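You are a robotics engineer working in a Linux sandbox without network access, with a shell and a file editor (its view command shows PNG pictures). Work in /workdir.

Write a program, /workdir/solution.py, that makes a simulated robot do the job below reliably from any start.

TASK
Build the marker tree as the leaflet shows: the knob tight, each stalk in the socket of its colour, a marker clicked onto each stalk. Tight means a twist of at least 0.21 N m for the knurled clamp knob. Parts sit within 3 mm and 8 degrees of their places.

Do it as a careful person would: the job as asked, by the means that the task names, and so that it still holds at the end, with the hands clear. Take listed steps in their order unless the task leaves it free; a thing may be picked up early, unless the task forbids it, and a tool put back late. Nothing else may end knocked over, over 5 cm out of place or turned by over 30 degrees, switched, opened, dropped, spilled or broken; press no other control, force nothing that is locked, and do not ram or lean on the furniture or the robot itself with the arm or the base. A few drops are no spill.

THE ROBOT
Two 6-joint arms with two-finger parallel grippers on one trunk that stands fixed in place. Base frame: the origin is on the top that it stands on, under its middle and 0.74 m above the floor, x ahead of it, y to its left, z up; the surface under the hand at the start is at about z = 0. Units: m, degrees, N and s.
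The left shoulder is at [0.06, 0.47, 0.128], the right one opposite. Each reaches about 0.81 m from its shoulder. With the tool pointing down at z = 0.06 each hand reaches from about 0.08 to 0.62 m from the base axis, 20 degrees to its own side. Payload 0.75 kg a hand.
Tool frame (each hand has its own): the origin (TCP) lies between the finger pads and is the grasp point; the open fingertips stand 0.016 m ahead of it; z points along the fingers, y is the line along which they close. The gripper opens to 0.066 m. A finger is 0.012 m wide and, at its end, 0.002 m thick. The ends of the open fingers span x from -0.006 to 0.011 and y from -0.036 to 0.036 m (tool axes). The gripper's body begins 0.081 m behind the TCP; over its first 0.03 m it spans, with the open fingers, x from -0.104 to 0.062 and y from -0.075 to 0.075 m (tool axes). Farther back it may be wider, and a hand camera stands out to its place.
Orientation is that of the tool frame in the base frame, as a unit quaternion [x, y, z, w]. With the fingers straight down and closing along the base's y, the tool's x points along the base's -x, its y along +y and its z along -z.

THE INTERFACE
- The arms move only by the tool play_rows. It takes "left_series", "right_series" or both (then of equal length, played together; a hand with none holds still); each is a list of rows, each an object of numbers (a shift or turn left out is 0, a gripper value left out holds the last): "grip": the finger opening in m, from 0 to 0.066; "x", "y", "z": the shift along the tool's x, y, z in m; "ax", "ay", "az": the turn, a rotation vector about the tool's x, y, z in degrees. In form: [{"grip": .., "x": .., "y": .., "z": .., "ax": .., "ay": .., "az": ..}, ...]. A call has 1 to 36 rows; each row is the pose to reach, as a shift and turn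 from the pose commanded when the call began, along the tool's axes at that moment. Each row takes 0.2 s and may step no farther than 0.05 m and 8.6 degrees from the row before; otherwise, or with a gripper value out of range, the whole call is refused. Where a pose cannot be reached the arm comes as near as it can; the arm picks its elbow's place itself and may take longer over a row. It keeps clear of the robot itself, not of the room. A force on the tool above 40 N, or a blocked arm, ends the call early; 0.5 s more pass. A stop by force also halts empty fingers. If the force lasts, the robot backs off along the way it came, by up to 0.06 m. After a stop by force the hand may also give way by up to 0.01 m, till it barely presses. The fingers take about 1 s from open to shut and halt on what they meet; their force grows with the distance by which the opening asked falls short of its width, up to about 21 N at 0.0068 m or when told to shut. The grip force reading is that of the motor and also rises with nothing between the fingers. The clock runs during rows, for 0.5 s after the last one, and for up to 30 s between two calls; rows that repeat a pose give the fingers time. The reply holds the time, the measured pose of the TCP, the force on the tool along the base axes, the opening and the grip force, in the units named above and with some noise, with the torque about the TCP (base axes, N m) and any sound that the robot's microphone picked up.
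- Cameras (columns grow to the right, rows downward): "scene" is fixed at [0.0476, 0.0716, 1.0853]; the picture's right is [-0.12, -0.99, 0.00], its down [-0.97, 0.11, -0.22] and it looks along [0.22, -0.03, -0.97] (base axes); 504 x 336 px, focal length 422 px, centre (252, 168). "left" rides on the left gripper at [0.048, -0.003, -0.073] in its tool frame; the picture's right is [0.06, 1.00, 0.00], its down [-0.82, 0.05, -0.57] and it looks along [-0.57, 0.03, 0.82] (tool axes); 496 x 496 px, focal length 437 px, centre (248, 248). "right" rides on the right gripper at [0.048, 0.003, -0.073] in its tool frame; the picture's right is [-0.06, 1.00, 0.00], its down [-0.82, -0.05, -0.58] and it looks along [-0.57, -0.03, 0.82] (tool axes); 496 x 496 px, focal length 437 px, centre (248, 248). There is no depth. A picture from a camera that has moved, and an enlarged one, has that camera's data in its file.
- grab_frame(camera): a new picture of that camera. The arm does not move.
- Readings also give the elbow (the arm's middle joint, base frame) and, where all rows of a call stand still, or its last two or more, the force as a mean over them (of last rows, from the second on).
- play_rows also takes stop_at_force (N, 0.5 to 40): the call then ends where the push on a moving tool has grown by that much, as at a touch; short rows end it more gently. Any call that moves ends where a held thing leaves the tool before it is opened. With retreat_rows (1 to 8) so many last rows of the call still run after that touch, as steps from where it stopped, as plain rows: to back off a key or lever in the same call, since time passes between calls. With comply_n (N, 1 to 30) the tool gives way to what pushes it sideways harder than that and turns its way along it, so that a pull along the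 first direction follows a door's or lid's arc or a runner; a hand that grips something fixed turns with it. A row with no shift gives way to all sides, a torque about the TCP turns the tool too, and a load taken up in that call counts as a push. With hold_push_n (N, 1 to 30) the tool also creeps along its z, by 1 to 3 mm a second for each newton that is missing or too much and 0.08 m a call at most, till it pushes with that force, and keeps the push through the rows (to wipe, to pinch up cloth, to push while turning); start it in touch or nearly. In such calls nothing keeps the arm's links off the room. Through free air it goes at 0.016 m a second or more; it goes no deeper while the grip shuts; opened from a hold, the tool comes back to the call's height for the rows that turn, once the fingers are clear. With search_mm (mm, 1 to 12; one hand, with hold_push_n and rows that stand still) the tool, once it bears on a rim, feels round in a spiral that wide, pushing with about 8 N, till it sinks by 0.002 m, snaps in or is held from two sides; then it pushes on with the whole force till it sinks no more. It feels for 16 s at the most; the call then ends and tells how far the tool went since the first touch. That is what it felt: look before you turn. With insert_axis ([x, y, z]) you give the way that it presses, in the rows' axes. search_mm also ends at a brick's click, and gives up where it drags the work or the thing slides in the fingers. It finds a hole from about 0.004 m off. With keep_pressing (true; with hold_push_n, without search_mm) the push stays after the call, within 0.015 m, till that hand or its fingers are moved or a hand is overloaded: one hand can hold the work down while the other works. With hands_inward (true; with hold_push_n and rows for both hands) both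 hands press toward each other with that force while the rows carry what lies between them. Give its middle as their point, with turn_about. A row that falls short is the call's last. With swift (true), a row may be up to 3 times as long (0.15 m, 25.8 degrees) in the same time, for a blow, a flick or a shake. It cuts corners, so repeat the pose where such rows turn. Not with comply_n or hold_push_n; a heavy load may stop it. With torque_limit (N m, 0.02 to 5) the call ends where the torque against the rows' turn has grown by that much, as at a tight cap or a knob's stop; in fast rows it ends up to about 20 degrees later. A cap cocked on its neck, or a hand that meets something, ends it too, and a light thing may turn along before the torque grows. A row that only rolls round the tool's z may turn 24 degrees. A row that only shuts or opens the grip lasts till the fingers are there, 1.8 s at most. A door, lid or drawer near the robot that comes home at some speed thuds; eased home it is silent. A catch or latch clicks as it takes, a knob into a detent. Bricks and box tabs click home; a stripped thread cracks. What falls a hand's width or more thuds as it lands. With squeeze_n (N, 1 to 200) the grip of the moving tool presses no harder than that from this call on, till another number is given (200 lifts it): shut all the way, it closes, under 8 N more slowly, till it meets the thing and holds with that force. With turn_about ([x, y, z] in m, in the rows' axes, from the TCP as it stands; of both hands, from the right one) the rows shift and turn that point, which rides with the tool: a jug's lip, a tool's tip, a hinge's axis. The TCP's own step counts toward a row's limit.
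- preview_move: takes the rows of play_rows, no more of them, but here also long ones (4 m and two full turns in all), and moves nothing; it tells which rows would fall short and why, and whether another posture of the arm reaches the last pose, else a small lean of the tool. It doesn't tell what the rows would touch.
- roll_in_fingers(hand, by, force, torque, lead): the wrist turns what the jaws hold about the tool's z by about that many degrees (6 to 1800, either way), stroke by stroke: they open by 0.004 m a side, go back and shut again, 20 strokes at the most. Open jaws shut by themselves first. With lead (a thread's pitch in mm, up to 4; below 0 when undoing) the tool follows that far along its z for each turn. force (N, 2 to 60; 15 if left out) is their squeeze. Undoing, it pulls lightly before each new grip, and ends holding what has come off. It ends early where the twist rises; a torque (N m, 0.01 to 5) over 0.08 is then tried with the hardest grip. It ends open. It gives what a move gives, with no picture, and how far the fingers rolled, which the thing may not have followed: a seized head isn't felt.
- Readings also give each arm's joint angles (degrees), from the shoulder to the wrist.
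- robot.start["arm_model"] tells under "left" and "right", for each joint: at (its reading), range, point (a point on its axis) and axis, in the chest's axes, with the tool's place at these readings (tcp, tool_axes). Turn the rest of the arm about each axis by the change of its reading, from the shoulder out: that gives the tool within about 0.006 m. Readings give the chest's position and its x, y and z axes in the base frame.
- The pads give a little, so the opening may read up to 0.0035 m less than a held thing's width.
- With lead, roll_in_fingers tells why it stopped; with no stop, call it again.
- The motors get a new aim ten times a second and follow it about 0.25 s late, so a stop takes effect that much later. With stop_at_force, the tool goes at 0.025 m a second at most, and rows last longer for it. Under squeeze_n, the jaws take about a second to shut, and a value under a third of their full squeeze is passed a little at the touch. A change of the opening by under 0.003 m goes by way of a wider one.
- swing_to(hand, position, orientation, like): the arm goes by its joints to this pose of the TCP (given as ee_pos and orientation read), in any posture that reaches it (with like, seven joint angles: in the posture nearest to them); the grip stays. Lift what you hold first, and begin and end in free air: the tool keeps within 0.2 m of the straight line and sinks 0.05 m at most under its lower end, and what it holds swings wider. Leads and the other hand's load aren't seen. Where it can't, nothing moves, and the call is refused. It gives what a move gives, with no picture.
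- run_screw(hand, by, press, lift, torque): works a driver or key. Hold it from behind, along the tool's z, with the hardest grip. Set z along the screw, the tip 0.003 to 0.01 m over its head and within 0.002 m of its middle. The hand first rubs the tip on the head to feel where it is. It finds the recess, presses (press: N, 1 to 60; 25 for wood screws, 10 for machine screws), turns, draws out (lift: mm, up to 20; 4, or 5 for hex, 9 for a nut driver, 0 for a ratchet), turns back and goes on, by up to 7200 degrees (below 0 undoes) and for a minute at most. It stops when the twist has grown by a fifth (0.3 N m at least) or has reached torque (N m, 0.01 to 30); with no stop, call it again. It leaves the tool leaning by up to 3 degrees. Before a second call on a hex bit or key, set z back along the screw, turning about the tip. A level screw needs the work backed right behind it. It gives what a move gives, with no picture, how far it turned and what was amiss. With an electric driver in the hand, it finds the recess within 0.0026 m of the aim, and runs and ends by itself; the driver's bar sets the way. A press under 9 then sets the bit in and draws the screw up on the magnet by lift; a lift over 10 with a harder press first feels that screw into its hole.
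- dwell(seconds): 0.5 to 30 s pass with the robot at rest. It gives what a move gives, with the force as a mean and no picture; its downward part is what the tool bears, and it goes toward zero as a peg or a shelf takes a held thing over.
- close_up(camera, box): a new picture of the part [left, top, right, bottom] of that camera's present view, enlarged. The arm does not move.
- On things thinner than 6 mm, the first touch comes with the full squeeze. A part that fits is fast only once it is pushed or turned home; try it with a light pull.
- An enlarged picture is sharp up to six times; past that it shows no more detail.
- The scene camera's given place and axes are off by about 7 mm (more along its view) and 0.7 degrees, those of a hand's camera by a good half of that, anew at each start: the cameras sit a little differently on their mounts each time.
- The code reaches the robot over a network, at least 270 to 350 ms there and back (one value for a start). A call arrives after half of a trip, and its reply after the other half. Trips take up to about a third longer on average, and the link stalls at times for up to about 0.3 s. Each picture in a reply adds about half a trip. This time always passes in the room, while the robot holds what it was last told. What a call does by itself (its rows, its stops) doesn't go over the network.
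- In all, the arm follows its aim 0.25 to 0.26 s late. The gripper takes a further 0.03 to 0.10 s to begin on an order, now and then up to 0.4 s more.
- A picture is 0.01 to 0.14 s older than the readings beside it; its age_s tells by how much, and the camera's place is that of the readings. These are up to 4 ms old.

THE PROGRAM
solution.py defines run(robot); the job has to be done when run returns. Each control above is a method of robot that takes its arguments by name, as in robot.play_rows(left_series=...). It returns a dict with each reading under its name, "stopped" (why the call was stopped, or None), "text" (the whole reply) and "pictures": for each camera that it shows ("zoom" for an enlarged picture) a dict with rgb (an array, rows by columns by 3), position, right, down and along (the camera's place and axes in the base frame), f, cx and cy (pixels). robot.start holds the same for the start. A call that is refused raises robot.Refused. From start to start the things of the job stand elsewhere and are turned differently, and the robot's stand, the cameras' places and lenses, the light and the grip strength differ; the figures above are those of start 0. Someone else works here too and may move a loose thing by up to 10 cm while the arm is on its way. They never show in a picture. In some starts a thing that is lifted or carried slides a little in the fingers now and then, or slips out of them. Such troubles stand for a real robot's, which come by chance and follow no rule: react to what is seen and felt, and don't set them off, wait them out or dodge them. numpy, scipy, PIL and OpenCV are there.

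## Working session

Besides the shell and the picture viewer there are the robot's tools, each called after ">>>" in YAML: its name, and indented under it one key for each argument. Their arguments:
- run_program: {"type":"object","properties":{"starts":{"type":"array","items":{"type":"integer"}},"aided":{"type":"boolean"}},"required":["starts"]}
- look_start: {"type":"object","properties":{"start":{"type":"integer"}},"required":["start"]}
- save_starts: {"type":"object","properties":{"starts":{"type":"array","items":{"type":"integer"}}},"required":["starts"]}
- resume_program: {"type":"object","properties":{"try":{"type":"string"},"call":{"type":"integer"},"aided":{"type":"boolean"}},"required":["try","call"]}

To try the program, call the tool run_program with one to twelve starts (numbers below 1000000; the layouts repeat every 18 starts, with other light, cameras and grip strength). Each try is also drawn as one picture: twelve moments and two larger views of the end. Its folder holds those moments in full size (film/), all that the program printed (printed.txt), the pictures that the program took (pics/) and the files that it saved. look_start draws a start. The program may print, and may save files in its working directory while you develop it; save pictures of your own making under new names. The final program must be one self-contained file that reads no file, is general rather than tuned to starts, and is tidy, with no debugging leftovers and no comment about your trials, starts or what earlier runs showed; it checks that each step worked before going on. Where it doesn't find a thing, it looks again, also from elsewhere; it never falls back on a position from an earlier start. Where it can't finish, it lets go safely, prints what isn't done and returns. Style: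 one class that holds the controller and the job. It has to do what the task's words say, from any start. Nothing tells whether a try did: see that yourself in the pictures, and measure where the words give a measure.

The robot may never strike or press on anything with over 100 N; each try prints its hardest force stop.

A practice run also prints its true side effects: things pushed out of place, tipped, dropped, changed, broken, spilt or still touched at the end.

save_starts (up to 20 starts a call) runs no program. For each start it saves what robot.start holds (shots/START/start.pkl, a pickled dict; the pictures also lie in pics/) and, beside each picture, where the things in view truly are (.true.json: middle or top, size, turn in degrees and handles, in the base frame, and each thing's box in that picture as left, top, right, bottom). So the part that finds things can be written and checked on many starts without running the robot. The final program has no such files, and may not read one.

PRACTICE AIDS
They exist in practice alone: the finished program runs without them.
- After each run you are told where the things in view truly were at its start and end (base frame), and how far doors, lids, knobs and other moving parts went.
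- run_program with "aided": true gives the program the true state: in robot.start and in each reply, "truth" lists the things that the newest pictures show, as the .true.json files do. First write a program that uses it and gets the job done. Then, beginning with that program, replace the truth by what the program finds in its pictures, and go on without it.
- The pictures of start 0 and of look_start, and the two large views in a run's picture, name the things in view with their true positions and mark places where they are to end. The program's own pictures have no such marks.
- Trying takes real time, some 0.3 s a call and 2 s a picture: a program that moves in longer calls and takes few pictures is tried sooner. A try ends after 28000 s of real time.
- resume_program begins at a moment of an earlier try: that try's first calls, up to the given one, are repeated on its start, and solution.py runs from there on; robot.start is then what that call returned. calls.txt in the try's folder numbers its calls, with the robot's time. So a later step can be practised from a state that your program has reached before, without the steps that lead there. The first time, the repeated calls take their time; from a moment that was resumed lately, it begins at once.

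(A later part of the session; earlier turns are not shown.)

```bash
cd /workdir && cat src/p2.py
```

```text
# -------------------------------------------------------------------------------------- the job

WORK_AREA = np.array([[-120, -600], [760, 600]])
ON_TABLE, LEANING = (30, 30, 0.3, 0.1, 0.1, 8), (30, 30, 10, 1, 1, 5)
UPRIGHT_CENTRES = {"foot": 16, "washer": 7, "knob": 12, "leaflet": 0, **dict.fromkeys(MARKERS, BALL_CENTRE),
                   **dict.fromkeys(SOCKETS, 32)}
GRIPS = {"cross": SimpleNamespace(width=17.8, height=5.5, pad=(2.5, 11)),
         "washer": SimpleNamespace(width=28, height=5, pad=(2.5, 12)),
         "knob": SimpleNamespace(width=29.4, height=10, pad=(0, 9)),
         **dict.fromkeys(SOCKETS, SimpleNamespace(width=14.5, height=36, pad=(2.5, 6))),
         **dict.fromkeys(MARKERS, SimpleNamespace(width=25, height=BALL_CENTRE, pad=(2.5, 7)))}
SEARCH_ORDER = ("leaflet", "foot", "cross", "rack", "knob", "washer", *MARKERS)
FINGERTIP = np.array([(-3, 0, 17), (8, 0, 17)])


def resting_poses(name):
    """The ways in which a part may rest, about the point by which it is found."""
    if name == "leaflet":
        return [turn(Z, heading) @ turn(X, 60.3) for heading in range(-105, -74, 3)]
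    poses = [shift(z=6 if name in SOCKETS else 0)]
    if name in MARKERS:
        poses += [shift(z=12.5) @ turn(Z, heading) @ turn(Y, 73.5) @ shift(z=-BALL_CENTRE) for heading in range(0, 360, 20)]
    if name in SOCKETS:
        poses += [shift(z=7.25) @ turn(Z, heading) @ turn(Y, 90) @ shift(z=-32) for heading in range(0, 360, 6)]
    return poses


def camera_frame(camera):
    return camera + " camera" if camera in SIDES else camera


def cheapest(entries):
    return min(entries, key=lambda entry: entry[0], default=(np.inf, None))


def opening_for(name):
    return GRIPS[name].width + (30 if name == "cross" else 20)


def grip_choices(name, pose, upright):
    """Lists of poses of the TCP on a part, each list with its cost; within a list the part goes to its goal alike."""
    grip = GRIPS[name]
    standing = pose[2, 2] > 0.7
    tilts = (0,) if upright else (0, 15, 25, 35, 45, -15, -25) if standing else (35, 45, 55, 65, 75, 90, -35, -45, -60, -75, -90)
    choices = []
    for tilt in tilts:
        tool = pointing_down(0, tilt) @ shift(-grip.pad[0], 0, -grip.pad[1])
        if name == "cross":
            choices += [(abs(tilt) / 15 + 2 * bool(back), [turn(Z, arm) @ shift(28, 0, grip.height) @ turn(Z, back) @ tool])
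                        for arm in range(0, 360, 90) for back in (0, 180)]
        else:
            level = 0 if standing else np.degrees(np.arctan2(pose[2, 1], pose[2, 0]))
            spins = range(0, 360, 15) if standing else (level, level + 180)
            choices.append((abs(tilt) / 15 + (tilt < 0), [shift(z=grip.height) @ turn(Z, spin) @ tool for spin in spins]))

    def off_the_ground(tool):
        lowest = carry(pose @ tool, FINGERTIP)[:, 2].min() - min(pose[2, 3], carry(pose, SKINS[name])[:, 2].min())
        return inv(pose) @ shift(z=max(1.2 - lowest, 0)) @ pose @ tool

    return sorted(((cost, [off_the_ground(tool) for tool in tools]) for cost, tools in choices), key=lambda entry: entry[0])


class Failed(Exception):
    pass


class MarkerTreeJob:
    def __init__(self, robot):
        self.robot = robot
        self.reply = robot.start
        names = [side + what for side in SIDES for what in (" offsets", " sag", "", " camera")] + ["scene", *MODELS]
        self.slots = {name: slice(6 * i, 6 * i + 6) for i, name in enumerate(names)}
        self.belief = SimpleNamespace(frames={}, errors=np.zeros(6 * len(names)), cov=np.zeros((6 * len(names),) * 2))
        self.arms = {side: SimpleNamespace(aim=None, heading=0, lag=np.zeros((2, 6)), seen_at=np.zeros(6),
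                                           camera_offsets=[], held=None) for side in SIDES}
        self.read(robot.start)
        for side in SIDES:
            self.doubt(side + " offsets", np.diag([1.2, 1.5, 1.5, 2.5, 2.5, 3.5]) ** 2)
            self.doubt(side + " sag", np.diag([0, 0.15, 0.15, 0.7, 0.7, 0]) ** 2)
            self.belief.frames[side] = SimpleNamespace(parent=None, local=np.eye(4))
            self.anchor(side + " camera", self.place(side) @ camera_mount(side), (3, 3, 5.5, 0.4, 0.4, 0.4), side)
        self.lenses = {camera: SimpleNamespace(focal=picture["f"], centre=np.array([picture["cx"], picture["cy"]]),
                                               size=np.array(picture["rgb"].shape[1::-1]))
                       for camera, picture in robot.start["pictures"].items()}
        self.anchor("scene", given_pose(robot.start["pictures"]["scene"]), (8, 8, 10, 0.7, 0.7, 0.7))

    # ----------------------------------------------------------------- what is believed to be where

    def read(self, reply):
        """Takes over the readings; the TCP's position is read more finely than the joints and refines them."""
        self.reply = reply
        for side, arm in self.arms.items():
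            joints = np.delete(reply[side + "_joint angles"], 2)
            chain = linkage(side, joints)
            tip = chain.tool[:3, 3]
            slopes = point_speeds(chain.twists, tip)
            miss = np.multiply(reply[side + "_ee_pos"], 1000) - tip
            arm.joints = joints + slopes.T @ np.linalg.solve(slopes @ slopes.T + 6 * np.eye(3), miss)
            arm.opening = 1000 * reply[side + "_gripper_width"]

    def read_camera(self, side, picture):
        """A picture's place tells whether the joints have crept on since they were read."""
        arm = self.arms[side]
        chain = linkage(side, arm.joints)
        eye, weights = chain.tool @ camera_mount(side), np.array([1, 1, 1, 3, 3, 3])
        arm.camera_offsets.append(apart(eye, given_pose(picture)))
        crept = (arm.camera_offsets[-1] - np.median(arm.camera_offsets, axis=0)) * weights
        slopes = motions(chain, eye[:3, 3]) * weights[:, None]
        arm.joints = arm.joints + np.linalg.solve(slopes.T @ slopes + np.eye(6), slopes.T @ crept)

    def joint_errors(self, side, joints):
        offsets, sag = (self.belief.errors[self.slots[side + what]] for what in (" offsets", " sag"))
        return offsets + sag * weight_torques(linkage(side, joints))

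    def true_chain(self, side, joints):
        return linkage(side, joints + self.joint_errors(side, joints))

    def place(self, name):
        frame = self.belief.frames[name]
        if name in SIDES:
            return self.true_chain(name, self.arms[name].joints).tool @ frame.local
        return self.place(frame.parent) @ frame.local if frame.parent else frame.local

    def known(self, name):
        return name in self.belief.frames

    @staticmethod
    def freedoms(pose):
        axes = pose[:3, :3]
        return np.hstack([np.vstack([axes, 0 * axes]), twists(axes.T, pose[:3, 3])])

    def sway(self, name):
        """The twist of a frame for each number that the filter estimates."""
        parent = self.belief.frames[name].parent
        columns = self.sway(parent) if parent else np.zeros((6, len(self.belief.errors)))
        columns[:, self.slots[name]] = self.freedoms(self.place(name))
        if name in SIDES:
            chain = self.true_chain(name, self.arms[name].joints)
            columns[:, self.slots[name + " offsets"]] = chain.twists
            columns[:, self.slots[name + " sag"]] = chain.twists * weight_torques(chain)
        return columns

    def doubt(self, name, covariance):
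        slot, cov = self.slots[name], self.belief.cov
        cov[slot], cov[:, slot] = 0, 0
        cov[slot, slot] = covariance

    def anchor(self, name, pose, spread, parent=None, about=None):
        """Starts a new belief: a pose that rides on a parent, uncertain by spread along the axes of about."""
        local = inv(self.place(parent)) @ pose if parent else pose
        self.belief.frames[name] = SimpleNamespace(parent=parent, local=local)
        self.doubt(name, 0)
        self.unsettle(name, spread, about)

    def unsettle(self, name, spread, about=None):
        """Allows for a body having moved by about so much along the axes of about, or of the base."""
        pose, slot = self.place(name), self.slots[name]
        about = shift(*pose[:3, 3]) if about is None else about
        root = np.linalg.solve(self.freedoms(pose), self.freedoms(about)) * spread
        self.belief.cov[slot, slot] += root @ root.T

    def spin(self, name, angle):
        """Turns a belief about its own axis, and takes that angle as certain."""
        slot, cov = self.slots[name], self.belief.cov
        back = np.kron(np.eye(2), turn(Z, -angle)[:3, :3]) * (1, 1, 1, 1, 1, 0)
        self.belief.frames[name].local = self.belief.frames[name].local @ turn(Z, angle)
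        cov[slot] = back @ cov[slot]
        cov[:, slot] = cov[:, slot] @ back.T

    def correct(self, change):
        self.belief.errors += change
        for name, frame in self.belief.frames.items():
            frame.local = frame.local @ step(change[self.slots[name]])

    def loosen(self, side):
        """What the joint errors leave unexplained fades and renews itself as the arm moves."""
        arm, slot, cov = self.arms[side], self.slots[side], self.belief.cov
        kept = np.exp(-norm(arm.joints - arm.seen_at) / 80 - 0.02)
        arm.seen_at = arm.joints
        frame = self.belief.frames[side]
        frame.local = step(kept * between(np.eye(4), frame.local))
        cov[slot] *= kept
        cov[:, slot] *= kept
        cov[slot, slot] += (1 - kept ** 2) * np.diag([0.7, 0.7, 0.7, 0.15, 0.15, 0.15]) ** 2

    def bodies(self, view):
        bodies = {name: (self.place(name), solids) for name, solids in MODELS.items() if self.known(name)}
        side = self.belief.frames[view.camera].parent
        if side:
            bodies[side] = self.place(side), fingers(self.arms[side].opening)
        return bodies

    # --------------------------------------------------------------------------------------- seeing

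    def edges(self, view, name):
        return outline(view, self.place(view.camera), self.bodies(view), name)

    def edge_slopes(self, view, name, edges):
        """The pixels of the edges, and how fast each moves along its normal with each estimated number."""
        eye, points = self.place(view.camera), carry(self.place(name), edges.points)
        pixels, depth = project(view, eye, points), carry(inv(eye), points)[:, 2:]
        inward = -((pixels - view.centre) * edges.normals).sum(1)
        gradients = (np.c_[view.focal * edges.normals, inward] / depth) @ eye[:3, :3].T
        return pixels, np.hstack([gradients, np.cross(points, gradients)]) @ (self.sway(name) - self.sway(view.camera))

    def pixels_per_mm(self, view, name):
        return view.focal / norm(self.place(name)[:3, 3] - self.place(view.camera)[:3, 3])

    def fit(self, view, name, edges, offset, reach):
        """Draws the edges onto the picture's, beginning with a shift; returns how unlikely that correction was."""
        cov, total = self.belief.cov, np.zeros(len(self.belief.errors))
        blur = 0.3 ** 2 + (0.15 * self.pixels_per_mm(view, name)) ** 2
        for stage, width in enumerate((0, reach, reach, (reach + 2) / 2, 2.5, 2)):
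            if stage in (1, 3, 5):
                edges = self.edges(view, name)
            pixels, slopes = self.edge_slopes(view, name, edges)
            misses, found = find_edges(view, edges, pixels, width) if stage else (edges.normals @ offset, True)
            worth = found * np.where(edges.bounding, 1, 0.4) / blur / max(1, len(pixels) / 30)
            change = np.zeros_like(total)
            for tolerance in (width, width / 2, width / 4) if stage else (1e3,):
                weighted = slopes.T * (worth / (1 + ((misses - slopes @ change) / tolerance) ** 2))
                information = weighted @ slopes
                gain = inv(np.eye(len(cov)) + information @ cov)
                pull = gain @ (weighted @ misses + information @ total)
                change = cov @ pull - total
            self.correct(change)
            total += change
        self.belief.cov = (cov @ gain + gain.T @ cov) / 2
        return pull @ total

    def support(self, view, name):
        """The share of a body's edges, and of its colours, that the picture bears out."""
        edges = self.edges(view, name)
        if edges.bounding.sum() < 12:
            return 0
        misses, found = find_edges(view, edges, edges.pixels, 3)
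        close = found & (abs(misses) < np.clip((3 if name == "leaflet" else 0.5) * self.pixels_per_mm(view, name), 1, 3))
        return np.average(close, weights=edges.bounding * (1.0 + edges.sure)) * likeness(view, edges)

    def see(self, view, name):
        """Fits a body near its believed place: True if it is there, False if not, None if it is out of sight."""
        edges = self.edges(view, name)
        if edges.bounding.sum() < 14:
            return None
        _, slopes = self.edge_slopes(view, name, edges)
        spread = np.sqrt(((slopes @ self.belief.cov) * slopes).sum(1).max())
        reach = np.clip(min(2 * spread, 0.06 * np.ptp(edges.pixels, axis=0).max()), 2.5, 30)
        before, needed = self.belief, 0.8 if name in SIDES else 0.6
        for offset in [offset for _, offset in best_shifts(view, edges, min(3 * spread + 2, 130), 2)] + [np.zeros(2)]:
            self.belief = copy.deepcopy(before)
            if self.fit(view, name, edges, offset, reach) < 45 and self.support(view, name) > needed:
                return True
        self.belief = before
        return False

    def on_plane(self, view, pixels, height):
        eye = self.place(view.camera)
        rays = sight_lines(view, eye, np.reshape(pixels, (-1, 2)))
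        return eye[:3, 3] + rays * (eye[2, 3] - height) / np.maximum(-rays[:, 2:], 0.05)

    def slide_to_fit(self, view, name, pose, radius, count=1):
        """Slides a guessed pose over the table to where its edges fit best: a list of (score, pose)."""
        eye = self.place(view.camera)
        edges = outline(view, eye, {name: (pose, MODELS[name])}, name)
        if edges.bounding.sum() < 14:
            return []
        middle = carry(pose, edges.points.mean(0))
        pixel = project(view, eye, middle)
        return [(score * likeness(view, edges, offset), shift(*self.on_plane(view, pixel + offset, middle[2])[0] - middle) @ pose)
                for score, offset in best_shifts(view, edges, radius, count)]

    def guesses_by_colour(self, view, name):
        """Poses of the cross or the rack from pairs of coloured patches."""
        layout, height = (SOCKETS, 19) if name == "cross" else (RACK_HOLES, 38)
        spots = {colour: self.on_plane(view, colour_spots(view, colour), height)[:, :2] @ (1, 1j) for colour in layout}
        for first, second in itertools.combinations(layout, 2):
            start, end = complex(*layout[first]), complex(*layout[second])
            for one, other in itertools.product(spots[first], spots[second]):
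                if abs(abs(other - one) - abs(end - start)) < 8 + 0.06 * abs(end - start):
                    heading = np.angle((other - one) / (end - start))
                    origin = (one + other - (start + end) * np.exp(1j * heading)) / 2
                    yield from self.slide_to_fit(view, name, shift(origin.real, origin.imag) @ turn(Z, np.degrees(heading)), 10)

    def guesses(self, view, name):
        """Likely poses of a body anywhere in a picture, the best first."""
        def ranked(found, count):
            chosen = []
            for score, pose in sorted(found, key=lambda guess: -guess[0]):
                if (len(chosen) < count and all(norm(between(pose, other)) > 6 for _, other in chosen)
                        and self.is_free(view, name, pose)):
                    chosen.append((score, pose))
            return chosen

        if name in ("cross", "rack"):
            return ranked(self.guesses_by_colour(view, name), 4)
        rests, centre = resting_poses(name), (0, 0, UPRIGHT_CENTRES[name])
        if name in SOCKETS:
            pixels = colour_spots(view, name)
        else:
            tile = 200 if name == "leaflet" else 100
            grid = np.stack(np.meshgrid(*[np.arange(tile / 2, side, tile) for side in view.size]), -1)
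            spots = [spot for spot in self.on_plane(view, grid, centre[2]) if (np.clip(spot[:2], *WORK_AREA) == spot[:2]).all()]
            rough = [guess for x, y, _ in spots for rest in (rests[1::2] if name == "leaflet" else rests[:1])
                     for guess in self.slide_to_fit(view, name, shift(x, y) @ rest, 0.6 * tile, 3)]
            pixels = [project(view, self.place(view.camera), carry(pose, centre)) for _, pose in ranked(rough, 10)]
        fine = []
        for pixel in pixels:
            poses = [shift(*self.on_plane(view, pixel, carry(rest, centre)[2])[0, :2]) @ rest for rest in rests]
            fine += ranked([guess for pose in poses for guess in self.slide_to_fit(view, name, pose, 20 if name == "leaflet" else 6)], 2)
        return ranked(fine, 8)

    def is_free(self, view, name, pose):
        """Whether a body could be at this pose: on the table, clear of the robot and of what is known."""
        points = carry(pose, SKINS[name][::7])
        middle = points.mean(0)
        if (np.clip(middle[:2], *WORK_AREA) != middle[:2]).any() or norm(middle[:2]) < 60:
            return False
        if any(norm(middle[:2] - (60, 470 * sign)) < 95 for sign in SIDES.values()):
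            return False
        eye = self.place(view.camera)[:3, 3]
        others = {other: body for other, body in self.bodies(view).items() if other != name}
        sunk = np.any([gap(solid, carry(inv(place), points)) < 0.5 for place, solids in others.values() for solid in solids]
                      + [np.zeros(len(points), bool)], axis=0)
        hits = cast(others, eye, unit(points - eye))
        taken = (hits.depth < norm(points - eye, axis=1) - 4) | np.isin(hits.owner, ("washer", "knob", *MARKERS))
        return taken.mean() < 0.6 and sunk.mean() < 0.3

    def find(self, view, name):
        """Looks for a body all over a picture and keeps the pose that fits best."""
        before, best = self.belief, (0.62, self.belief)
        if self.known(name):
            self.belief = copy.deepcopy(before)
            self.forget(name)
        empty = self.belief
        for _, pose in self.guesses(view, name):
            self.belief = copy.deepcopy(empty)
            self.anchor(name, pose, LEANING if name == "leaflet" else ON_TABLE)
            if name == "rack":
                self.fill_rack()
            self.fit(view, name, self.edges(view, name), np.zeros(2), 7 if name == "leaflet" else 4)
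            best = max(best, (self.support(view, name), self.belief), key=lambda entry: entry[0])
        self.belief = best[1]
        return self.belief is not before

    def forget(self, name):
        for child in [other for other, frame in self.belief.frames.items() if frame.parent == name]:
            self.forget(child)
        del self.belief.frames[name]

    def fill_rack(self):
        for colour, (x, y) in RACK_HOLES.items():
            if not self.known(colour):
                self.anchor(colour, self.place("rack") @ shift(x, y, 6), (0.5, 0.5, 0.4, 0.7, 0.7, 0), "rack")
```

```bash
cd /workdir && cat src/p3.py
```

```text
    # --------------------------------------------------------------------------------------- moving

    def ask(self, control, **arguments):
        reply = getattr(self.robot, control)(**arguments)
        if "left_ee_pos" in reply:
            self.read(reply)
        return reply

    def aim_for(self, side, joints, heading):
        """The joint angles to ask for, so that sag and friction leave the arm at these when it comes from heading."""
        load = weight_torques(linkage(side, joints))
        sag, friction = self.arms[side].lag + (SAG + SAG_PER_NM * load, FRICTION + FRICTION_PER_NM * abs(load))
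        return joints - sag + heading * friction

    def regain_aim(self, side):
        """Gives the arm a known aim where it stands, since rows are counted from the aim."""
        arm = self.arms[side]
        arm.aim, arm.heading = self.aim_for(side, arm.joints, 0), 0
        pose = linkage(side, arm.aim).tool
        self.ask("swing_to", hand=side, position=(pose[:3, 3] / 1000).tolist(),
                 orientation=Rotation.from_matrix(pose[:3, :3]).as_quat().tolist())

    def play(self, side, aims, **options):
        """Plays rows through these joint aims."""
        arm = self.arms[side]
        for first in range(0, len(aims), 36):
            batch, start = aims[first:first + 36], linkage(side, arm.aim).tool
            rows = [between(start, linkage(side, aim).tool) / ROW_UNITS for aim in batch]
            series = [dict(zip(("x", "y", "z", "ax", "ay", "az"), row.tolist())) for row in rows]
            stopped = self.ask("play_rows", **{side + "_series": series}, **options)["stopped"]
            arm.aim = None if stopped else batch[-1]
            if stopped:
                raise Failed("the arm was stopped: " + stopped)

    def aims_along(self, side, waypoints, pace):
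        """Aims that lead from here through joint waypoints, and the way each joint moves last."""
        aims, start, heading = [], self.arms[side].joints, np.zeros(6)
        for end in waypoints:
            travel, before = end - start, heading
            heading = np.where(abs(travel) > 0.02, np.sign(travel), heading)
            chains = [linkage(side, start + share * travel) for share in (0, 0.5, 1)]
            count = int(max(max(norm(point_speeds(chain.twists, chain.tool[:3, 3]) @ travel) / pace,
                                norm(np.degrees(chain.twists[3:]) @ travel) / 7) for chain in chains)) + 1
            aims += [self.aim_for(side, start + travel * i / count, heading)
                     for i in range(int((heading == before).all()), count + 1)]
            start = end
        return aims, heading

    def follow(self, side, waypoints, pace=40, free=True, ease=True):
        """Moves through joint waypoints by at most pace a row, and learns from how a free move ends.

        With ease, the aim ends in the middle of the joints' friction; without, ready to go on the same way."""
        arm, goal = self.arms[side], waypoints[-1]
        if arm.aim is None:
            self.regain_aim(side)
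        aims, heading = self.aims_along(side, waypoints, pace)
        self.play(side, aims + (aims[-1:] * 2 + [self.aim_for(side, goal, 0)] if ease else []))
        arm.heading = 0 if ease else heading
        if free:
            miss = np.clip(arm.joints - goal, -0.5, 0.5) * abs(heading)
            arm.lag += 0.2 * np.array([miss, -miss * heading])

    def readings_for(self, side, pose):
        """The joint readings at which the TCP truly has this pose; None out of reach."""
        joints = joints_for(side, pose @ inv(self.belief.frames[side].local))
        if joints is None:
            return None
        joints = joints - self.joint_errors(side, joints)
        return joints if (joints > LOWEST).all() and (joints < HIGHEST).all() else None

    def line_to(self, side, pose, spacing=8):
        start = self.place(side)
        motion = between(start, pose)
        count = int(norm(motion[:3]) / spacing) + 1
        waypoints = [self.readings_for(side, start @ step(motion * (i + 1) / count)) for i in range(count)]
        if any(joints is None for joints in waypoints):
            raise Failed("a straight move leads out of reach")
        return waypoints

    def glide(self, side, pose, pace=12, free=True, ease=True):
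        self.follow(side, self.line_to(side, pose, max(pace - 1, 4)), pace, free, ease)

    def nudge(self, side, travel, rows=1):
        """Moves the aim on by these joint angles, and across the friction of the joints that turn back."""
        arm = self.arms[side]
        heading = np.where(travel != 0, np.sign(travel), arm.heading)
        start = arm.aim + 0.8 * (self.aim_for(side, arm.joints, heading) - self.aim_for(side, arm.joints, arm.heading))
        arm.heading = heading
        self.play(side, [start + travel * (i + 1) / rows for i in range(rows)])

    def steer(self, side, pose, point=(0, 0, 0)):
        """One short move that brings a point of the tool towards its place at this pose.

        The wrist moves most finely and does most; joints that would move very little or turn back stay out of it."""
        arm, now = self.arms[side], self.place(side)
        motion, scale = apart(now, pose, point), np.array([0.1, 0.1, 0.4, 0.6, 0.6, 0.6])
        slopes = motions(self.true_chain(side, arm.joints), carry(now, point)) / scale[:, None]
        used = np.ones(6, bool)
        for least in (0.5, 1, 0):
            equations = np.vstack([slopes * used, np.eye(6) / 4])
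            travel = np.linalg.lstsq(equations, np.r_[motion / scale, np.zeros(6)], rcond=None)[0]
            used &= abs(travel) >= least * np.array([0.15, 0.1, 0.15, 0.04, 0.04, 0.3]) * (1 + (travel * arm.heading < 0))
        self.nudge(side, 0.9 * travel * used, int(norm(motion[:3]) / 2.5) + 1)

    def advance(self, side, motion, pace=2.5):
        """Moves the aim on by a shift of the tool along the base's axes."""
        chain = self.true_chain(side, self.arms[side].joints)
        travel = np.linalg.solve(motions(chain, chain.tool[:3, 3]), np.r_[motion, 0, 0, 0])
        self.nudge(side, travel * (abs(travel) > 0.01 * norm(motion)), int(norm(motion) / pace) + 1)

    def press(self, side, point, force):
        """Presses with a force at a point of the tool, and eases off again."""
        arm = self.arms[side]
        chain, start = self.true_chain(side, arm.joints), arm.joints
        load = torques(chain, carry(chain.tool, point), force) / STIFFNESS
        aim = self.aim_for(side, start, np.sign(load) * (abs(load) > 0.1))
        self.play(side, [aim + share * load for share in (0.25, 0.5, 0.75, 1, 1, 1)])
        self.play(side, [self.aim_for(side, arm.joints, 0)])
        arm.heading = 0

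    def set_fingers(self, side, opening):
        self.ask("play_rows", **{side + "_series": [{"grip": opening / 1000}] * 2})

    # ------------------------------------------------------------------------------------- planning

    def obstacles(self, side, without=None):
        """Rows of (point, radius) over everything that this arm must not touch."""
        skins = [carry(self.place(name), skin) for name, skin in SKINS.items()
                 if self.known(name) and name not in (without, self.arms[side].held)]
        points = np.vstack(skins + [FIXTURES])
        share = np.linspace(0, 0.7, 30)[:, None]
        pole = np.hstack([80 * Z + share * (self.place("scene")[:3, 3] - 80 * Z), 24 + 70 * share])
        other = other_side(side)
        limbs = limb_points(linkage(other, self.arms[other].joints), 6)
        return np.vstack([np.c_[points, np.ones(len(points))], pole, np.c_[limbs, np.linspace(50, 130, len(limbs))]])

    def clearance(self, side, joints, hand, obstacles, load=None):
        """The least distance of hand, forearm and load (its pose in the hand) from the table and the obstacles."""
        chain = self.true_chain(side, joints)
        limbs = limb_points(chain, 3)
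        near = obstacles[norm(obstacles[:, :3] - carry(chain.tool, (0, 0, -70)), axis=1) < 210 + obstacles[:, 3]]
        checks = [(chain.tool, hand, near), (chain.tool, HAND_BODY[:-1], np.c_[limbs, np.full(len(limbs), 28)]),
                  (chain.links[3], FOREARM, obstacles[obstacles[:, 2] > 160])]
        if load is not None:
            checks.append((chain.tool @ load, MODELS[self.arms[side].held], near))
        heights = [carry(chain.tool, solid.corners)[:, 2].min() for solid in hand]
        gaps = [min(heights[:len(HAND_BODY)]), 5 * min(heights) + 2]
        for pose, solids, spheres in checks:
            local = carry(inv(pose), spheres[:, :3])
            gaps += [np.min(gap(solid, local) - spheres[:, 3], initial=99) for solid in solids]
        return min(gaps)

    def strain(self, side, pose, hand, obstacles, room=3.5):
        """How awkward a pose of the TCP is; infinite if it is out of reach or touches something."""
        joints = self.readings_for(side, pose)
        if joints is None or joints[2] < 24 or joints[4] < 16 or max(abs(joints[3::2])) > 160:
            return np.inf
        spare = self.clearance(side, joints, hand, obstacles) - room
        if spare < 0:
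            return np.inf
        return (max(0, 1 - spare / 15) ** 2 * 3 + max(0, 3 - joints[2] / 20) ** 2 + max(0, 3 - joints[4] / 15) ** 2
                + (joints[3] / 60) ** 2 + (joints[5] / 150) ** 2)

    def travel(self, side, goal):
        """Takes the arm to these joint readings, as low as the things on the way allow."""
        arm = self.arms[side]
        hand, obstacles = HAND_BODY + finger_room(arm.opening), self.obstacles(side)
        load = self.belief.frames[arm.held].local if arm.held else None
        start = arm.joints

        def raised(joints, angle):
            return np.r_[joints[0], max(joints[1] - angle, -80), joints[2:]]

        def room(joints):
            return self.clearance(side, joints, hand, obstacles, load)

        def tightest(route):
            least = np.inf
            for begin, end in zip([start] + route, route):
                count = int(max(abs(end - begin) / (2, 2, 2, 5, 5, 5))) + 1
                for joints in np.linspace(begin, end, count + 1)[1:]:
                    allowed = min([20] + [near + max(abs(joints - rest)[:3]) / 2 - 2 for rest, near in ends])
                    least = min(least, room(joints) - allowed)
                    if least < -25:
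                        return least
            return least

        ends = [(start, room(start)), (goal, room(goal))]
        heights = [linkage(side, joints).tool[2, 3] for joints in (start, goal)]
        routes = [[goal]]
        for detour in ([], [np.r_[(start[0] + goal[0]) / 2, PARKED[1:]]], [READY]):
            for level in (60, 110, 170, 240, 330, 430):
                first, last = (raised(joints, np.degrees(max(level - height, 0) / reach_of(side, joints)))
                               for joints, height in zip((start, goal), heights))
                routes.append([first, *detour, last, goal])
        tried = []
        for route in routes:
            tried.append((tightest(route), route))
            if tried[-1][0] >= 0:
                break
        margin, route = max(tried, key=lambda entry: entry[0])
        if margin < -12:
            raise Failed("there is no clear way for the arm")
        self.follow(side, route)

    def go_to(self, side, pose):
        joints = self.readings_for(side, pose)
        if joints is None:
            raise Failed("a pose is out of reach")
        self.travel(side, joints)

    def park(self, side):
        if max(abs(self.arms[side].joints - PARKED)) > 5:
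            self.travel(side, PARKED)

    def viewpoint(self, side, target, distance, wish):
        """A free pose from which the hand's camera sees a point, as near to the wished attitude as may be."""
        hand, obstacles = HAND_BODY + finger_room(self.arms[side].opening), self.obstacles(side)
        mount = camera_mount(side)
        sight = carry(mount, distance * unit(Z - 0.17 * Y))
        tall = {name: (self.place(name), MODELS[name]) for name in ("leaflet", *SOCKETS) if self.known(name)}
        best = (np.inf, None)
        for heading, tilt in itertools.product(range(0, 360, 20), (-20, 0, 20, 40)):
            pose = shift(*target) @ pointing_down(heading, tilt) @ shift(*-sight)
            cost = (norm(between(wish, pose)[3:]) / 25) ** 2
            if cost < best[0]:
                eye = (pose @ mount)[:3, 3]
                hidden = cast(tall, eye, unit(target - eye)[None]).depth[0] < distance - 25
                best = min(best, (cost + 30 * hidden + self.strain(side, pose, hand, obstacles, 25), pose),
                           key=lambda entry: entry[0])
        return best[1]

    def plan(self, name, goals, sides=tuple(SIDES), upright=False):
        """The easiest way to take a part and bring it to one of the goals, given as (cost, pose); None if there is none."""
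        hand = HAND_BODY + finger_room(opening_for(name))
        best, here = SimpleNamespace(cost=np.inf), self.place(name)
        for side in sides:
            around, ahead = self.obstacles(side), self.obstacles(side, name)
            for extra, grips in grip_choices(name, here, upright):
                if extra < best.cost:
                    cost, grip = cheapest((self.strain(side, here @ grip, hand, around), grip) for grip in grips)
                    if extra + cost < best.cost:
                        cost += extra + self.best_goal(side, grip, goals, hand, ahead)[0]
                        if cost < best.cost:
                            best = SimpleNamespace(cost=cost, side=side, grip=grip)
        return best if np.isfinite(best.cost) else None

    def best_goal(self, side, grip, goals, hand, obstacles):
        def reachable(goal):
            return self.readings_for(side, shift(z=40) @ goal @ grip) is not None

        return cheapest((extra + self.strain(side, shift(z=4) @ goal @ grip, hand, obstacles), goal)
                        for extra, goal in goals if reachable(goal))
```

```bash
cd /workdir && cat src/p4.py src/p5.py src/p9.py
```

```text
    # -------------------------------------------------------------------------------------- looking

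    def picture(self, camera):
        picture = self.ask("grab_frame", camera=camera)["pictures"][camera]
        if camera in SIDES:
            self.read_camera(camera, picture)
            self.loosen(camera)
        return prepare(picture["rgb"], picture["f"], (picture["cx"], picture["cy"]), camera_frame(camera))

    def enlarged(self, camera, point, size):
        """An enlarged picture of so many pixels round a point."""
        lens = self.lenses[camera]
        middle = project(lens, self.place(camera_frame(camera)), point)
        corner = np.clip(middle - size / 2, 0, lens.size - size).astype(int).tolist()
        picture = self.ask("close_up", camera=camera, box=corner + [edge + size for edge in corner])["pictures"]["zoom"]
        return prepare(picture["rgb"], picture["f"], (picture["cx"], picture["cy"]), camera_frame(camera))

    def overview(self):
        """The scene camera's whole view, three times enlarged, pieced together from nine tiles."""
        plain = self.ask("grab_frame", camera="scene")["pictures"]["scene"]
        height, width = plain["rgb"].shape[:2]
        whole = cv2.resize(plain["rgb"], None, fx=3, fy=3).astype(np.float32)
        for row, column in itertools.product(range(3), repeat=2):
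            area = [column * width // 3, row * height // 3, (column + 1) * width // 3, (row + 1) * height // 3]
            tile = self.ask("close_up", camera="scene", box=area)["pictures"]["zoom"]["rgb"]
            part = whole[3 * area[1]:3 * area[3], 3 * area[0]:3 * area[2]]
            part[:] = cv2.resize(tile, part.shape[1::-1]) * (part.mean((0, 1)) / tile.mean((0, 1)))
        return prepare(whole, 3 * plain["f"], (3 * plain["cx"], 3 * plain["cy"]), "scene")

    def look(self, side, names):
        """Takes a picture with a hand's camera and fits these bodies; returns it with what was borne out."""
        view = self.picture(side)
        view.seen = {name: self.see(view, name) for name in names if self.known(name)}
        return view

    def look_at(self, side, target, distance, wish, names):
        pose = self.viewpoint(side, target, distance, wish)
        if pose is None:
            return None
        self.park(other_side(side))
        self.go_to(side, pose)
        return self.look(side, names)

    def find_missing(self, view, names):
        for name in names:
            if not self.known(name) and not self.find(view, name) and name in MARKERS:
                break

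    def facing(self, side, target, swerve=0):
        return pointing_down(np.degrees(np.arctan2(target[1] - 470 * SIDES[side], target[0] - 60)) + swerve)

    def survey(self):
        """Finds the things, and learns the errors of each arm and camera from several looks at them."""
        for side in SIDES:
            arm = self.arms[side]
            self.follow(side, [np.r_[arm.joints[0], arm.joints[1] - 20, arm.joints[2:]], PARKED])
        self.find_missing(self.overview(), SEARCH_ORDER)
        for side in ("right", "left"):
            foot = self.place("foot")[:3, 3] + 30 * Z
            own = np.array([260, 270 * SIDES[side], 0])
            for target, distance, swerve in ((foot, 330, 0), (foot, 250, 65), (foot, 250, -65), (own, 330, 0)):
                view = self.look_at(side, target, distance, self.facing(side, target, swerve), (side, *SEARCH_ORDER[1:]))
                if view:
                    self.find_missing(view, SEARCH_ORDER)


    def measure_boss(self, side):
        """Turns the believed foot to its square boss, by the directions of the edges in an enlarged picture."""
        top = carry(self.place("foot"), BOSS_TOP * Z)
        view = self.look_at(side, top, 150, self.facing(side, top) @ turn(Y, 20), ["foot"])
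        if not view or not view.seen["foot"]:
            raise Failed("the foot is not where it was")
        view, foot = self.enlarged(side, top, 124), self.place("foot")
        eye = inv(foot) @ self.place(view.camera)
        x, y = np.meshgrid(*[np.arange(-9, 9.1, 0.2)] * 2)
        points = np.dstack([x, y, np.full_like(x, BOSS_TOP - 0.4)])
        down, right = np.gradient(cv2.GaussianBlur(sample(view.tone, project(view, eye, points))[..., 0], (0, 0), 1.5))
        stud = rod(5, BOSS_TOP - 1, STUD_TOP + 1, "metal")
        clear = np.isinf(pierce(stud, eye[:3, 3], unit(points.reshape(-1, 3) - eye[:3, 3]))[0])
        slopes = (right + 1j * down)[clear.reshape(x.shape) & (np.hypot(x, y) < 8)]
        vote = (slopes ** 4 / (abs(slopes) ** 2 + 1e-12)).sum() / (abs(slopes) ** 2).sum()
        if abs(vote) < 0.3:
            raise Failed("the square boss does not show")
        self.spin("foot", np.degrees(np.angle(vote)) / 4)

    # ------------------------------------------------------------------------------------- handling

    def pad(self, side, name):
        """The frame between the fingers at which they hold this part."""
        return self.place(side) @ shift(GRIPS[name].pad[0], 0, GRIPS[name].pad[1])

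    def track(self, view, name):
        """Like see, but allows for a held part having slid, or another having been pushed a little."""
        before = copy.deepcopy(self.belief)
        seen = self.see(view, name)
        support = self.support(view, name) if seen else 0
        if seen is None or support > 0.85:
            return seen
        steady, self.belief = self.belief, before
        parent = self.belief.frames[name].parent
        if parent in SIDES:
            self.unsettle(name, (3, 0.3, 4, 1, 10, 1), self.pad(parent, name))
        else:
            self.unsettle(self.root(name), (5, 5, 0, 0, 0, 4))
        if self.see(view, name) and self.support(view, name) > support + 0.1:
            return True
        self.belief = steady
        return seen

    def root(self, name):
        parent = self.belief.frames[name].parent
        return self.root(parent) if parent in MODELS else name

    def confirm(self, side, *names):
        view = self.picture(side)
        for name in names:
            if self.track(view, name) is False:
                raise Failed(f"the {name} is not where it was")
        return view

    def take(self, name, plan):
        side, arm = plan.side, self.arms[plan.side]
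        self.park(other_side(side))
        self.set_fingers(side, opening_for(name))
        for back in (100, 30):
            self.go_to(side, self.place(name) @ plan.grip @ shift(z=-back))
            self.confirm(side, name)
        self.glide(side, self.place(name) @ plan.grip @ shift(z=-5), ease=False)
        self.confirm(side, name)
        for _ in range(3):
            miss = between(self.place(side), self.place(name) @ plan.grip)
            if max(abs(miss[:3])) > 1.2:
                self.steer(side, self.place(name) @ plan.grip)
        self.set_fingers(side, 0)
        if abs(arm.opening + 1.5 - GRIPS[name].width) > 4:
            raise Failed(f"the fingers missed the {name}")
        tool, pose = self.place(side), self.place(name)
        aside = carry(inv(tool) @ pose @ plan.grip, (0, 0, 0))[1]
        arm.held = name
        self.anchor(name, shift(*-aside * tool[:3, 1]) @ pose, (1.2, 0.4, 1.2, 1.2, 2.5, 1.2), side, self.pad(side, name))
        self.glide(side, shift(z=28) @ tool, 6, False)
        self.confirm(side, name)

    def tool_for(self, name, parent, seat, height):
        """The pose of the TCP that holds a part so high over its seat on the parent."""
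        return self.place(parent) @ shift(z=height) @ seat @ inv(self.belief.frames[name].local)

    def height_over(self, name, parent, seat):
        return (inv(self.place(parent) @ seat) @ self.place(name))[2, 3]

    def line_up(self, side, name, parent, seat, clear, entry):
        """Brings a held part down over its seat in steps that shrink, each making up for the error of the last."""
        self.go_to(side, self.tool_for(name, parent, seat, clear + 45))
        self.confirm(side, name, parent)
        self.glide(side, self.tool_for(name, parent, seat, clear + 14), ease=False)
        self.confirm(side, name, parent)
        for count in range(12):
            miss = between(self.place(parent) @ seat, self.place(name))
            height = miss[2] - entry
            if height < 3.5 and norm(miss[:2]) < 0.8 or height < 0.5:
                return
            lower = entry + max(2, height - 8, 0.45 * height)
            self.steer(side, self.tool_for(name, parent, seat, min(lower, miss[2])), self.belief.frames[name].local[:3, 3])
            if count == 1:
                self.confirm(side, name, parent)

    def let_go(self, side, name, parent, seat):
        self.set_fingers(side, opening_for(name) - 6)
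        self.arms[side].held = None
        self.anchor(name, self.place(parent) @ seat, (0.3, 0.3, 0.5, 0.5, 0.5, 2), parent)
        self.glide(side, self.place(side) @ shift(z=-45), free=False)

def run(robot):
    MarkerTreeJob(robot).run()
```

```bash
cd /workdir && cat dev/build.sh dev/tail.py dev/lib.py dev/j2.py dev/j3.py dev/ed.py dev/m.py dev/t0.py
```

```text
#!/bin/bash
# build.sh [job [state.pkl ...]]
cd /workdir; if [ -z "$1" ]; then cat src/p?.py > solution.py; else cat src/p[1-8].py dev/tail.py dev/lib.py dev/$1.py > solution.py; shift
python3 - "$@" >> solution.py <<'P'
import sys,zlib,base64
print('STATES=',{None:base64.b64encode(zlib.compress(open(f,'rb').read())).decode() for f in sys.argv[1:]})
P
fi; python3 -m py_compile solution.py

# ---- development wrapper
import base64, zlib, pickle, time, os, sys, traceback
np.set_printoptions(precision=1,suppress=True,linewidth=200)
class Dev(MarkerTreeJob):
    def __init__(s,robot):
        s.out=open('dev.txt','w');s.log=[('start',{},robot.start)];s.n=0;s.npic=0;s.moves=[];s.view=None;s.t0=time.time()
        if STATES:
            key=[k for k in STATES if k is None or abs(k-robot.start['t'])<.06][0];vars(s).update(pickle.loads(zlib.decompress(base64.b64decode(STATES[key]))));s.robot=robot;s.reply=robot.start
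            if 'left_ee_pos' in robot.start: s.read(robot.start)
        else: super().__init__(robot)
    def say(s,*a): print('[%d t%.0f r%.0f]'%(s.n,s.reply['t'],time.time()-s.t0),*a,file=s.out,flush=True)
    def flush(s):
        if s.view is not None:
            v=s.view;s.view=None;k=2 if v.size[0]<600 else 1
            im=cv2.resize(np.clip(v.rgb,0,255).astype(np.uint8),None,fx=k,fy=k,interpolation=cv2.INTER_CUBIC).copy()
            for name in s.bodies(v):
                if name=='leaflet' and k==2: continue
                e=s.edges(v,name)
                if not len(e.pixels): continue
                m,f=find_edges(v,e,e.pixels,2.5)
                for a,ok,b in zip(e.pixels,f&(abs(m)<1.2),e.bounding):
                    cv2.circle(im,(int((a[0]*k-.5)*16),int((a[1]*k-.5)*16)),18,(0,255,0) if ok else (255,0,255) if b else (0,160,255),-1,cv2.LINE_AA,4)
            cv2.imwrite('o%03d.jpg'%v.n,im[...,::-1],[1,85])
    def ask(s,control,**kw):
        s.flush();r=super().ask(control,**kw);s.n+=1;s.log.append((control,kw,r))
        x=[l for l in r['text'].split('\n') if not l.startswith(('left_','right_','chest','t:','left joints','right joints'))]
        if control not in('grab_frame','close_up') and (any(x) or r.get('stopped')): s.say(control,r.get('stopped') or '',' | '.join(x)[:400])
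        return r
    def keep(s,v): v.n=s.n;s.view=v;return v
    def picture(s,c):
        v=s.keep(super().picture(c))
        if c in SIDES: v.state=s.state();pickle.dump(v.state,open('s%03d.pkl'%s.n,'wb'))
        return v
    def enlarged(s,*a): return s.keep(super().enlarged(*a))
    def overview(s): return s.keep(super().overview())
    def state(s): return copy.deepcopy({k:v for k,v in vars(s).items() if k not in('robot','out','log','n','npic','moves','view','t0','reply')})
    def mark(s,tag): s.say('MARK',tag);pickle.dump(s.state(),open('m_%s.pkl'%tag.replace(' ','_'),'wb'))
    def load(s,f): vars(s).update(pickle.load(open(f,'rb')));s.read(s.robot.start)
    def support(s,v,n): s.sup=super().support(v,n);return s.sup
    def fit(s,*a): s.chi=super().fit(*a);return s.chi
    def see(s,v,n,*a,**k):
        rel=lambda:(inv(s.place(v.camera))@s.place(n))
        s.sup=s.chi=-1;a0=rel();r=super().see(v,n,*a,**k)
        if r is not None: s.say('  see',v.camera[0],n,r,'sup %.2f chi %.0f'%(s.sup,s.chi),between(a0,rel()),s.place(n)[:3,3])
        return r
    def find(s,v,n):
        r=super().find(v,n);s.say('  find',v.camera[0],n,r,*((s.place(n)[:3,3],'tilt %.0f'%angle_between(s.place(n)[:3,2],Z),'sup %.2f'%s.support(v,n)) if r else ()));return r
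    def steer(s,side,pose,point=(0,0,0)):
        m=apart(s.place(side),pose,point);super().steer(side,pose,point);s.say('steer',m,'->',apart(s.place(side),pose,point))
    def follow(s,side,w,pace=40,free=True,ease=True):
        a=s.arms[side];q0=a.joints;lag=a.lag.copy();super().follow(side,w,pace,free,ease)
        s.moves.append((side,q0,w[-2] if len(w)>1 else q0,w[-1],a.joints,lag,free,pace))
        s.say('move',side[0],len(w),'q',w[-1],'err',np.array2string(a.joints-w[-1],precision=2),linkage(side,a.joints).tool[:3,3]-linkage(side,w[-1]).tool[:3,3])
    def report(s):
        for side in SIDES: s.say(side,'offsets',s.belief.errors[s.slots[side+' offsets']],'sag',np.array2string(s.belief.errors[s.slots[side+' sag']],precision=2),'cam',s.belief.errors[s.slots[side+' camera']],'lag',np.array2string(s.arms[side].lag.ravel(),precision=2))
        s.say(*[f'{n}:{s.place(n)[:3,3]}' for n in MODELS if s.known(n)])
def run(robot):
    d=Dev(robot)
    try: job(d)
    except Exception: print(traceback.format_exc()[-1500:]);d.say(traceback.format_exc())
    finally:
        d.flush();d.report();pickle.dump(d.log,open('log.pkl','wb'));pickle.dump(d.moves,open('moves.pkl','wb'))
def tr(d,*names):
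    d.say('TRUTH',*[f"{t['name']} {np.array(t['centre'])*1000} y{t['yaw']} t{t['tilt']};" for t in d.reply.get('truth',[]) if any(n in t['name'] for n in names)])
def st(d,side,name,parent,seat,tag=''):
    d.say('STATE',tag,between(d.place(parent)@seat,d.place(name)),'F',d.reply[side+'_force'],'open %.1f'%d.arms[side].opening)
def mount(d,name,parent,seats,entry,push,key,**kw):
    goals=[(c,d.place(parent)@s) for c,s in seats]
    p=d.plan(name,goals,**kw);side=p.side;d.say('PLAN',name,side,p.cost,between(np.eye(4),p.grip))
    d.take(name,p);tr(d,key);d.say('open',d.arms[side].opening,between(inv(p.grip),d.belief.frames[name].local))
    goals=[(c,d.place(parent)@s) for c,s in seats]
    g=d.best_goal(side,inv(d.belief.frames[name].local),goals,HAND_BODY+finger_room(opening_for(name)),d.obstacles(side))[1]
    seat=inv(d.place(parent))@g
    d.line_up(side,name,parent,seat,entry,entry);st(d,side,name,parent,seat,'lined');tr(d,key,'foot');d.mark(name+'_lined')
    return side,seat
def lower(d,side,name,parent,seat,key,steps):
    for s in steps:
        d.advance(side,-s*Z);st(d,side,name,parent,seat,'down %d'%s)
    d.look(side,[]);tr(d,key,'foot')
ROUND=lambda T:[(0,T@turn(Z,a)) for a in range(0,360,15)]
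def roll(d,side,deg,pace=20,down=0,**kw):
    arm=d.arms[side];n=int(abs(deg)/pace)+1;T=linkage(side,arm.aim).tool
    rows=[dict(az=deg*(i+1)/n) for i in range(n)]
    r=d.ask('play_rows',**{side+'_series':rows},**kw)
    if r['stopped']: d.regain_aim(side)
    else: arm.aim=arm.aim-SIDES[side]*deg*np.eye(6)[5]
    d.say('roll',deg,'q-a',np.array2string(arm.joints-arm.aim,precision=2),'q6 %.1f'%arm.joints[5],d.place(side)[:3,3],'open %.1f'%arm.opening,r[side+'_ft_torque'],r[side+'_force'])
    return r['stopped']
def job(d):
    d.survey();d.mark('surveyed')
    d.measure_boss('left');d.say('yaw',np.degrees(np.arctan2(*d.place('foot')[1::-1,0])));tr(d,'foot')
    seats=[shift(z=POST_TOP)@turn(Z,a) for a in range(0,360,90)]
    seats=[(max(0,max(norm(carry(d.place('foot')@g,(x,y,0))[:2]-(60,-470)) for x,y in SOCKETS.values())-560)/15,g) for g in seats]
    side,seat=mount(d,'cross','foot',seats,27,5,'cross')
    lower(d,side,'cross','foot',seat,'cross',[8,8,4,5,5,4])
    d.let_go(side,'cross','foot',seat);d.look(side,['foot','cross']);tr(d,'cross','foot');d.mark('cross')
    side,seat=mount(d,'washer','cross',ROUND(shift(z=10)),17,5,'washer')
    lower(d,side,'washer','cross',seat,'washer',[8,8,6])
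    d.let_go(side,'washer','cross',seat);d.look(side,['cross','washer']);tr(d,'washer','foot');d.mark('washer')
    side,seat=mount(d,'knob','cross',ROUND(shift(z=19)),8,5,'knob',upright=True)
    lower(d,side,'knob','cross',seat,'knob',[4,3])
    d.mark('knob_on')
def job(d):
    side='left'
    for a in d.arms.values(): a.camera_offsets=[]
    d.set_fingers(side,44);d.arms[side].held=None;d.anchor('knob',d.place('cross')@shift(z=19),(.3,.3,.5,.5,.5,2),'cross');d.unsettle('foot',(3,3,0,0,0,3))
    d.glide(side,d.place(side)@shift(z=-60));d.confirm(side,'cross','knob')
    for c in ('red','yellow'):
        side,seat=mount(d,c,'cross',ROUND(shift(*SOCKETS[c],6)),16,5,'stalk')
        lower(d,side,c,'cross',seat,'stalk',[6,5,5,4,4,4,4]);d.mark(c+'_in')
        d.let_go(side,c,'cross',seat);d.look(side,['cross',c]);tr(d,'stalk','foot');d.mark(c)
    for c,m in zip(('red','yellow'),MARKERS):
        side,seat=mount(d,m,c,ROUND(shift(z=STALK_LENGTHS[c]-6)),6,5,'refl')
        lower(d,side,m,c,seat,'refl',[4,4,4,4,4,4]);d.mark(m+'_in')
        d.let_go(side,m,c,seat);d.look(side,['cross',m]);tr(d,'refl','foot');d.mark(m)
def rep(f,a,b,n=1):
    f='/workdir/src/'+f;s=open(f).read()
    assert s.count(a)==n,(s.count(a),a[:60])
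    open(f,'w').write(s.replace(a,b))
def between(f,a,b,new):
    f='/workdir/src/'+f;s=open(f).read()
    assert s.count(a)==1,(s.count(a),a[:60])
    i=s.index(a);k=s.index(b,i+len(a)) if b else len(s)
    open(f,'w').write(s[:i]+new+s[k:])
import sys,glob
sys.path.insert(0,'/workdir/dev')
from mont import mont
d=glob.glob(f'/workdir/runs/{sys.argv[1]}*')[0];fs=[]
for x in sys.argv[2].split(','):
    fs+=[f'{d}/o{int(x):03d}.jpg'] if x.isdigit() else sorted(glob.glob(f'{d}/pics/{int(x[1:]):03d}_*.png'))[:1] if x[0]=='p' else glob.glob(f'{d}/film/*')[:0]+[sorted(glob.glob(f'{d}/film/*.png'))[int(x[1:])]]
mont(fs,'/workdir/v/m.png',int(sys.argv[3]) if len(sys.argv)>3 else 2,int(sys.argv[4]) if len(sys.argv)>4 else 740)
import sys,time,pickle,glob,json
sys.path.insert(0,'/workdir/dev')
exec(''.join(open(f).read() for f in sorted(glob.glob('/workdir/src/p?.py'))))
np.set_printoptions(precision=1,suppress=True,linewidth=170)
def overlay(j,view,names=None,k=1):
    im=cv2.resize(view.rgb,None,fx=k,fy=k,interpolation=cv2.INTER_CUBIC).copy()
    for name in names or j.bodies(view):
        e=j.edges(view,name)
        if not len(e.pixels): continue
        m,f=find_edges(view,e,e.pixels,2.5)
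        for a,ok,b in zip(e.pixels,f&(abs(m)<1.2),e.bounding):
            cv2.circle(im,(int((a[0]*k-.5)*16),int((a[1]*k-.5)*16)),11,(0,255,0) if ok else (255,0,255) if b else (0,160,255),-1,cv2.LINE_AA,4)
    return im
def truth(s):
    T={}
    for f in glob.glob(f'/workdir/shots/{s%18}/pics/*.true.json'):
        for t in json.load(open(f))['things']: T[(t['name'],tuple(t['centre']))]=t
    return list(T.values())
def stitch(L):
    pics=[list(x['pictures'].values())[0] for n,kw,x in L[1:] if x.get('pictures')]
    whole=cv2.resize(pics[0]['rgb'],None,fx=3,fy=3).astype(np.float32)
    for p in pics[1:]:
        x,y=int(756-p['cx']),int(504-p['cy']);part=whole[y:y+336,x:x+504]
        part[:]=p['rgb']*(part.mean((0,1))/p['rgb'].mean((0,1)))
    return prepare(np.clip(whole,0,255).astype(np.uint8),pics[1]['f'],(756,504),'scene')
def at(run,n):
    d=glob.glob(f'/workdir/runs/{run}*')[0];L=pickle.load(open(d+'/log.pkl','rb'))
    j=MarkerTreeJob(SimpleNamespace(start=L[0][2]));vars(j).update(pickle.load(open(d+'/s%03d.pkl'%n,'rb')))
    c=L[n][1]['camera'];p=L[n][2]['pictures'][c];j.log=L
    return j,prepare(p['rgb'],p['f'],(p['cx'],p['cy']),camera_frame(c))
```

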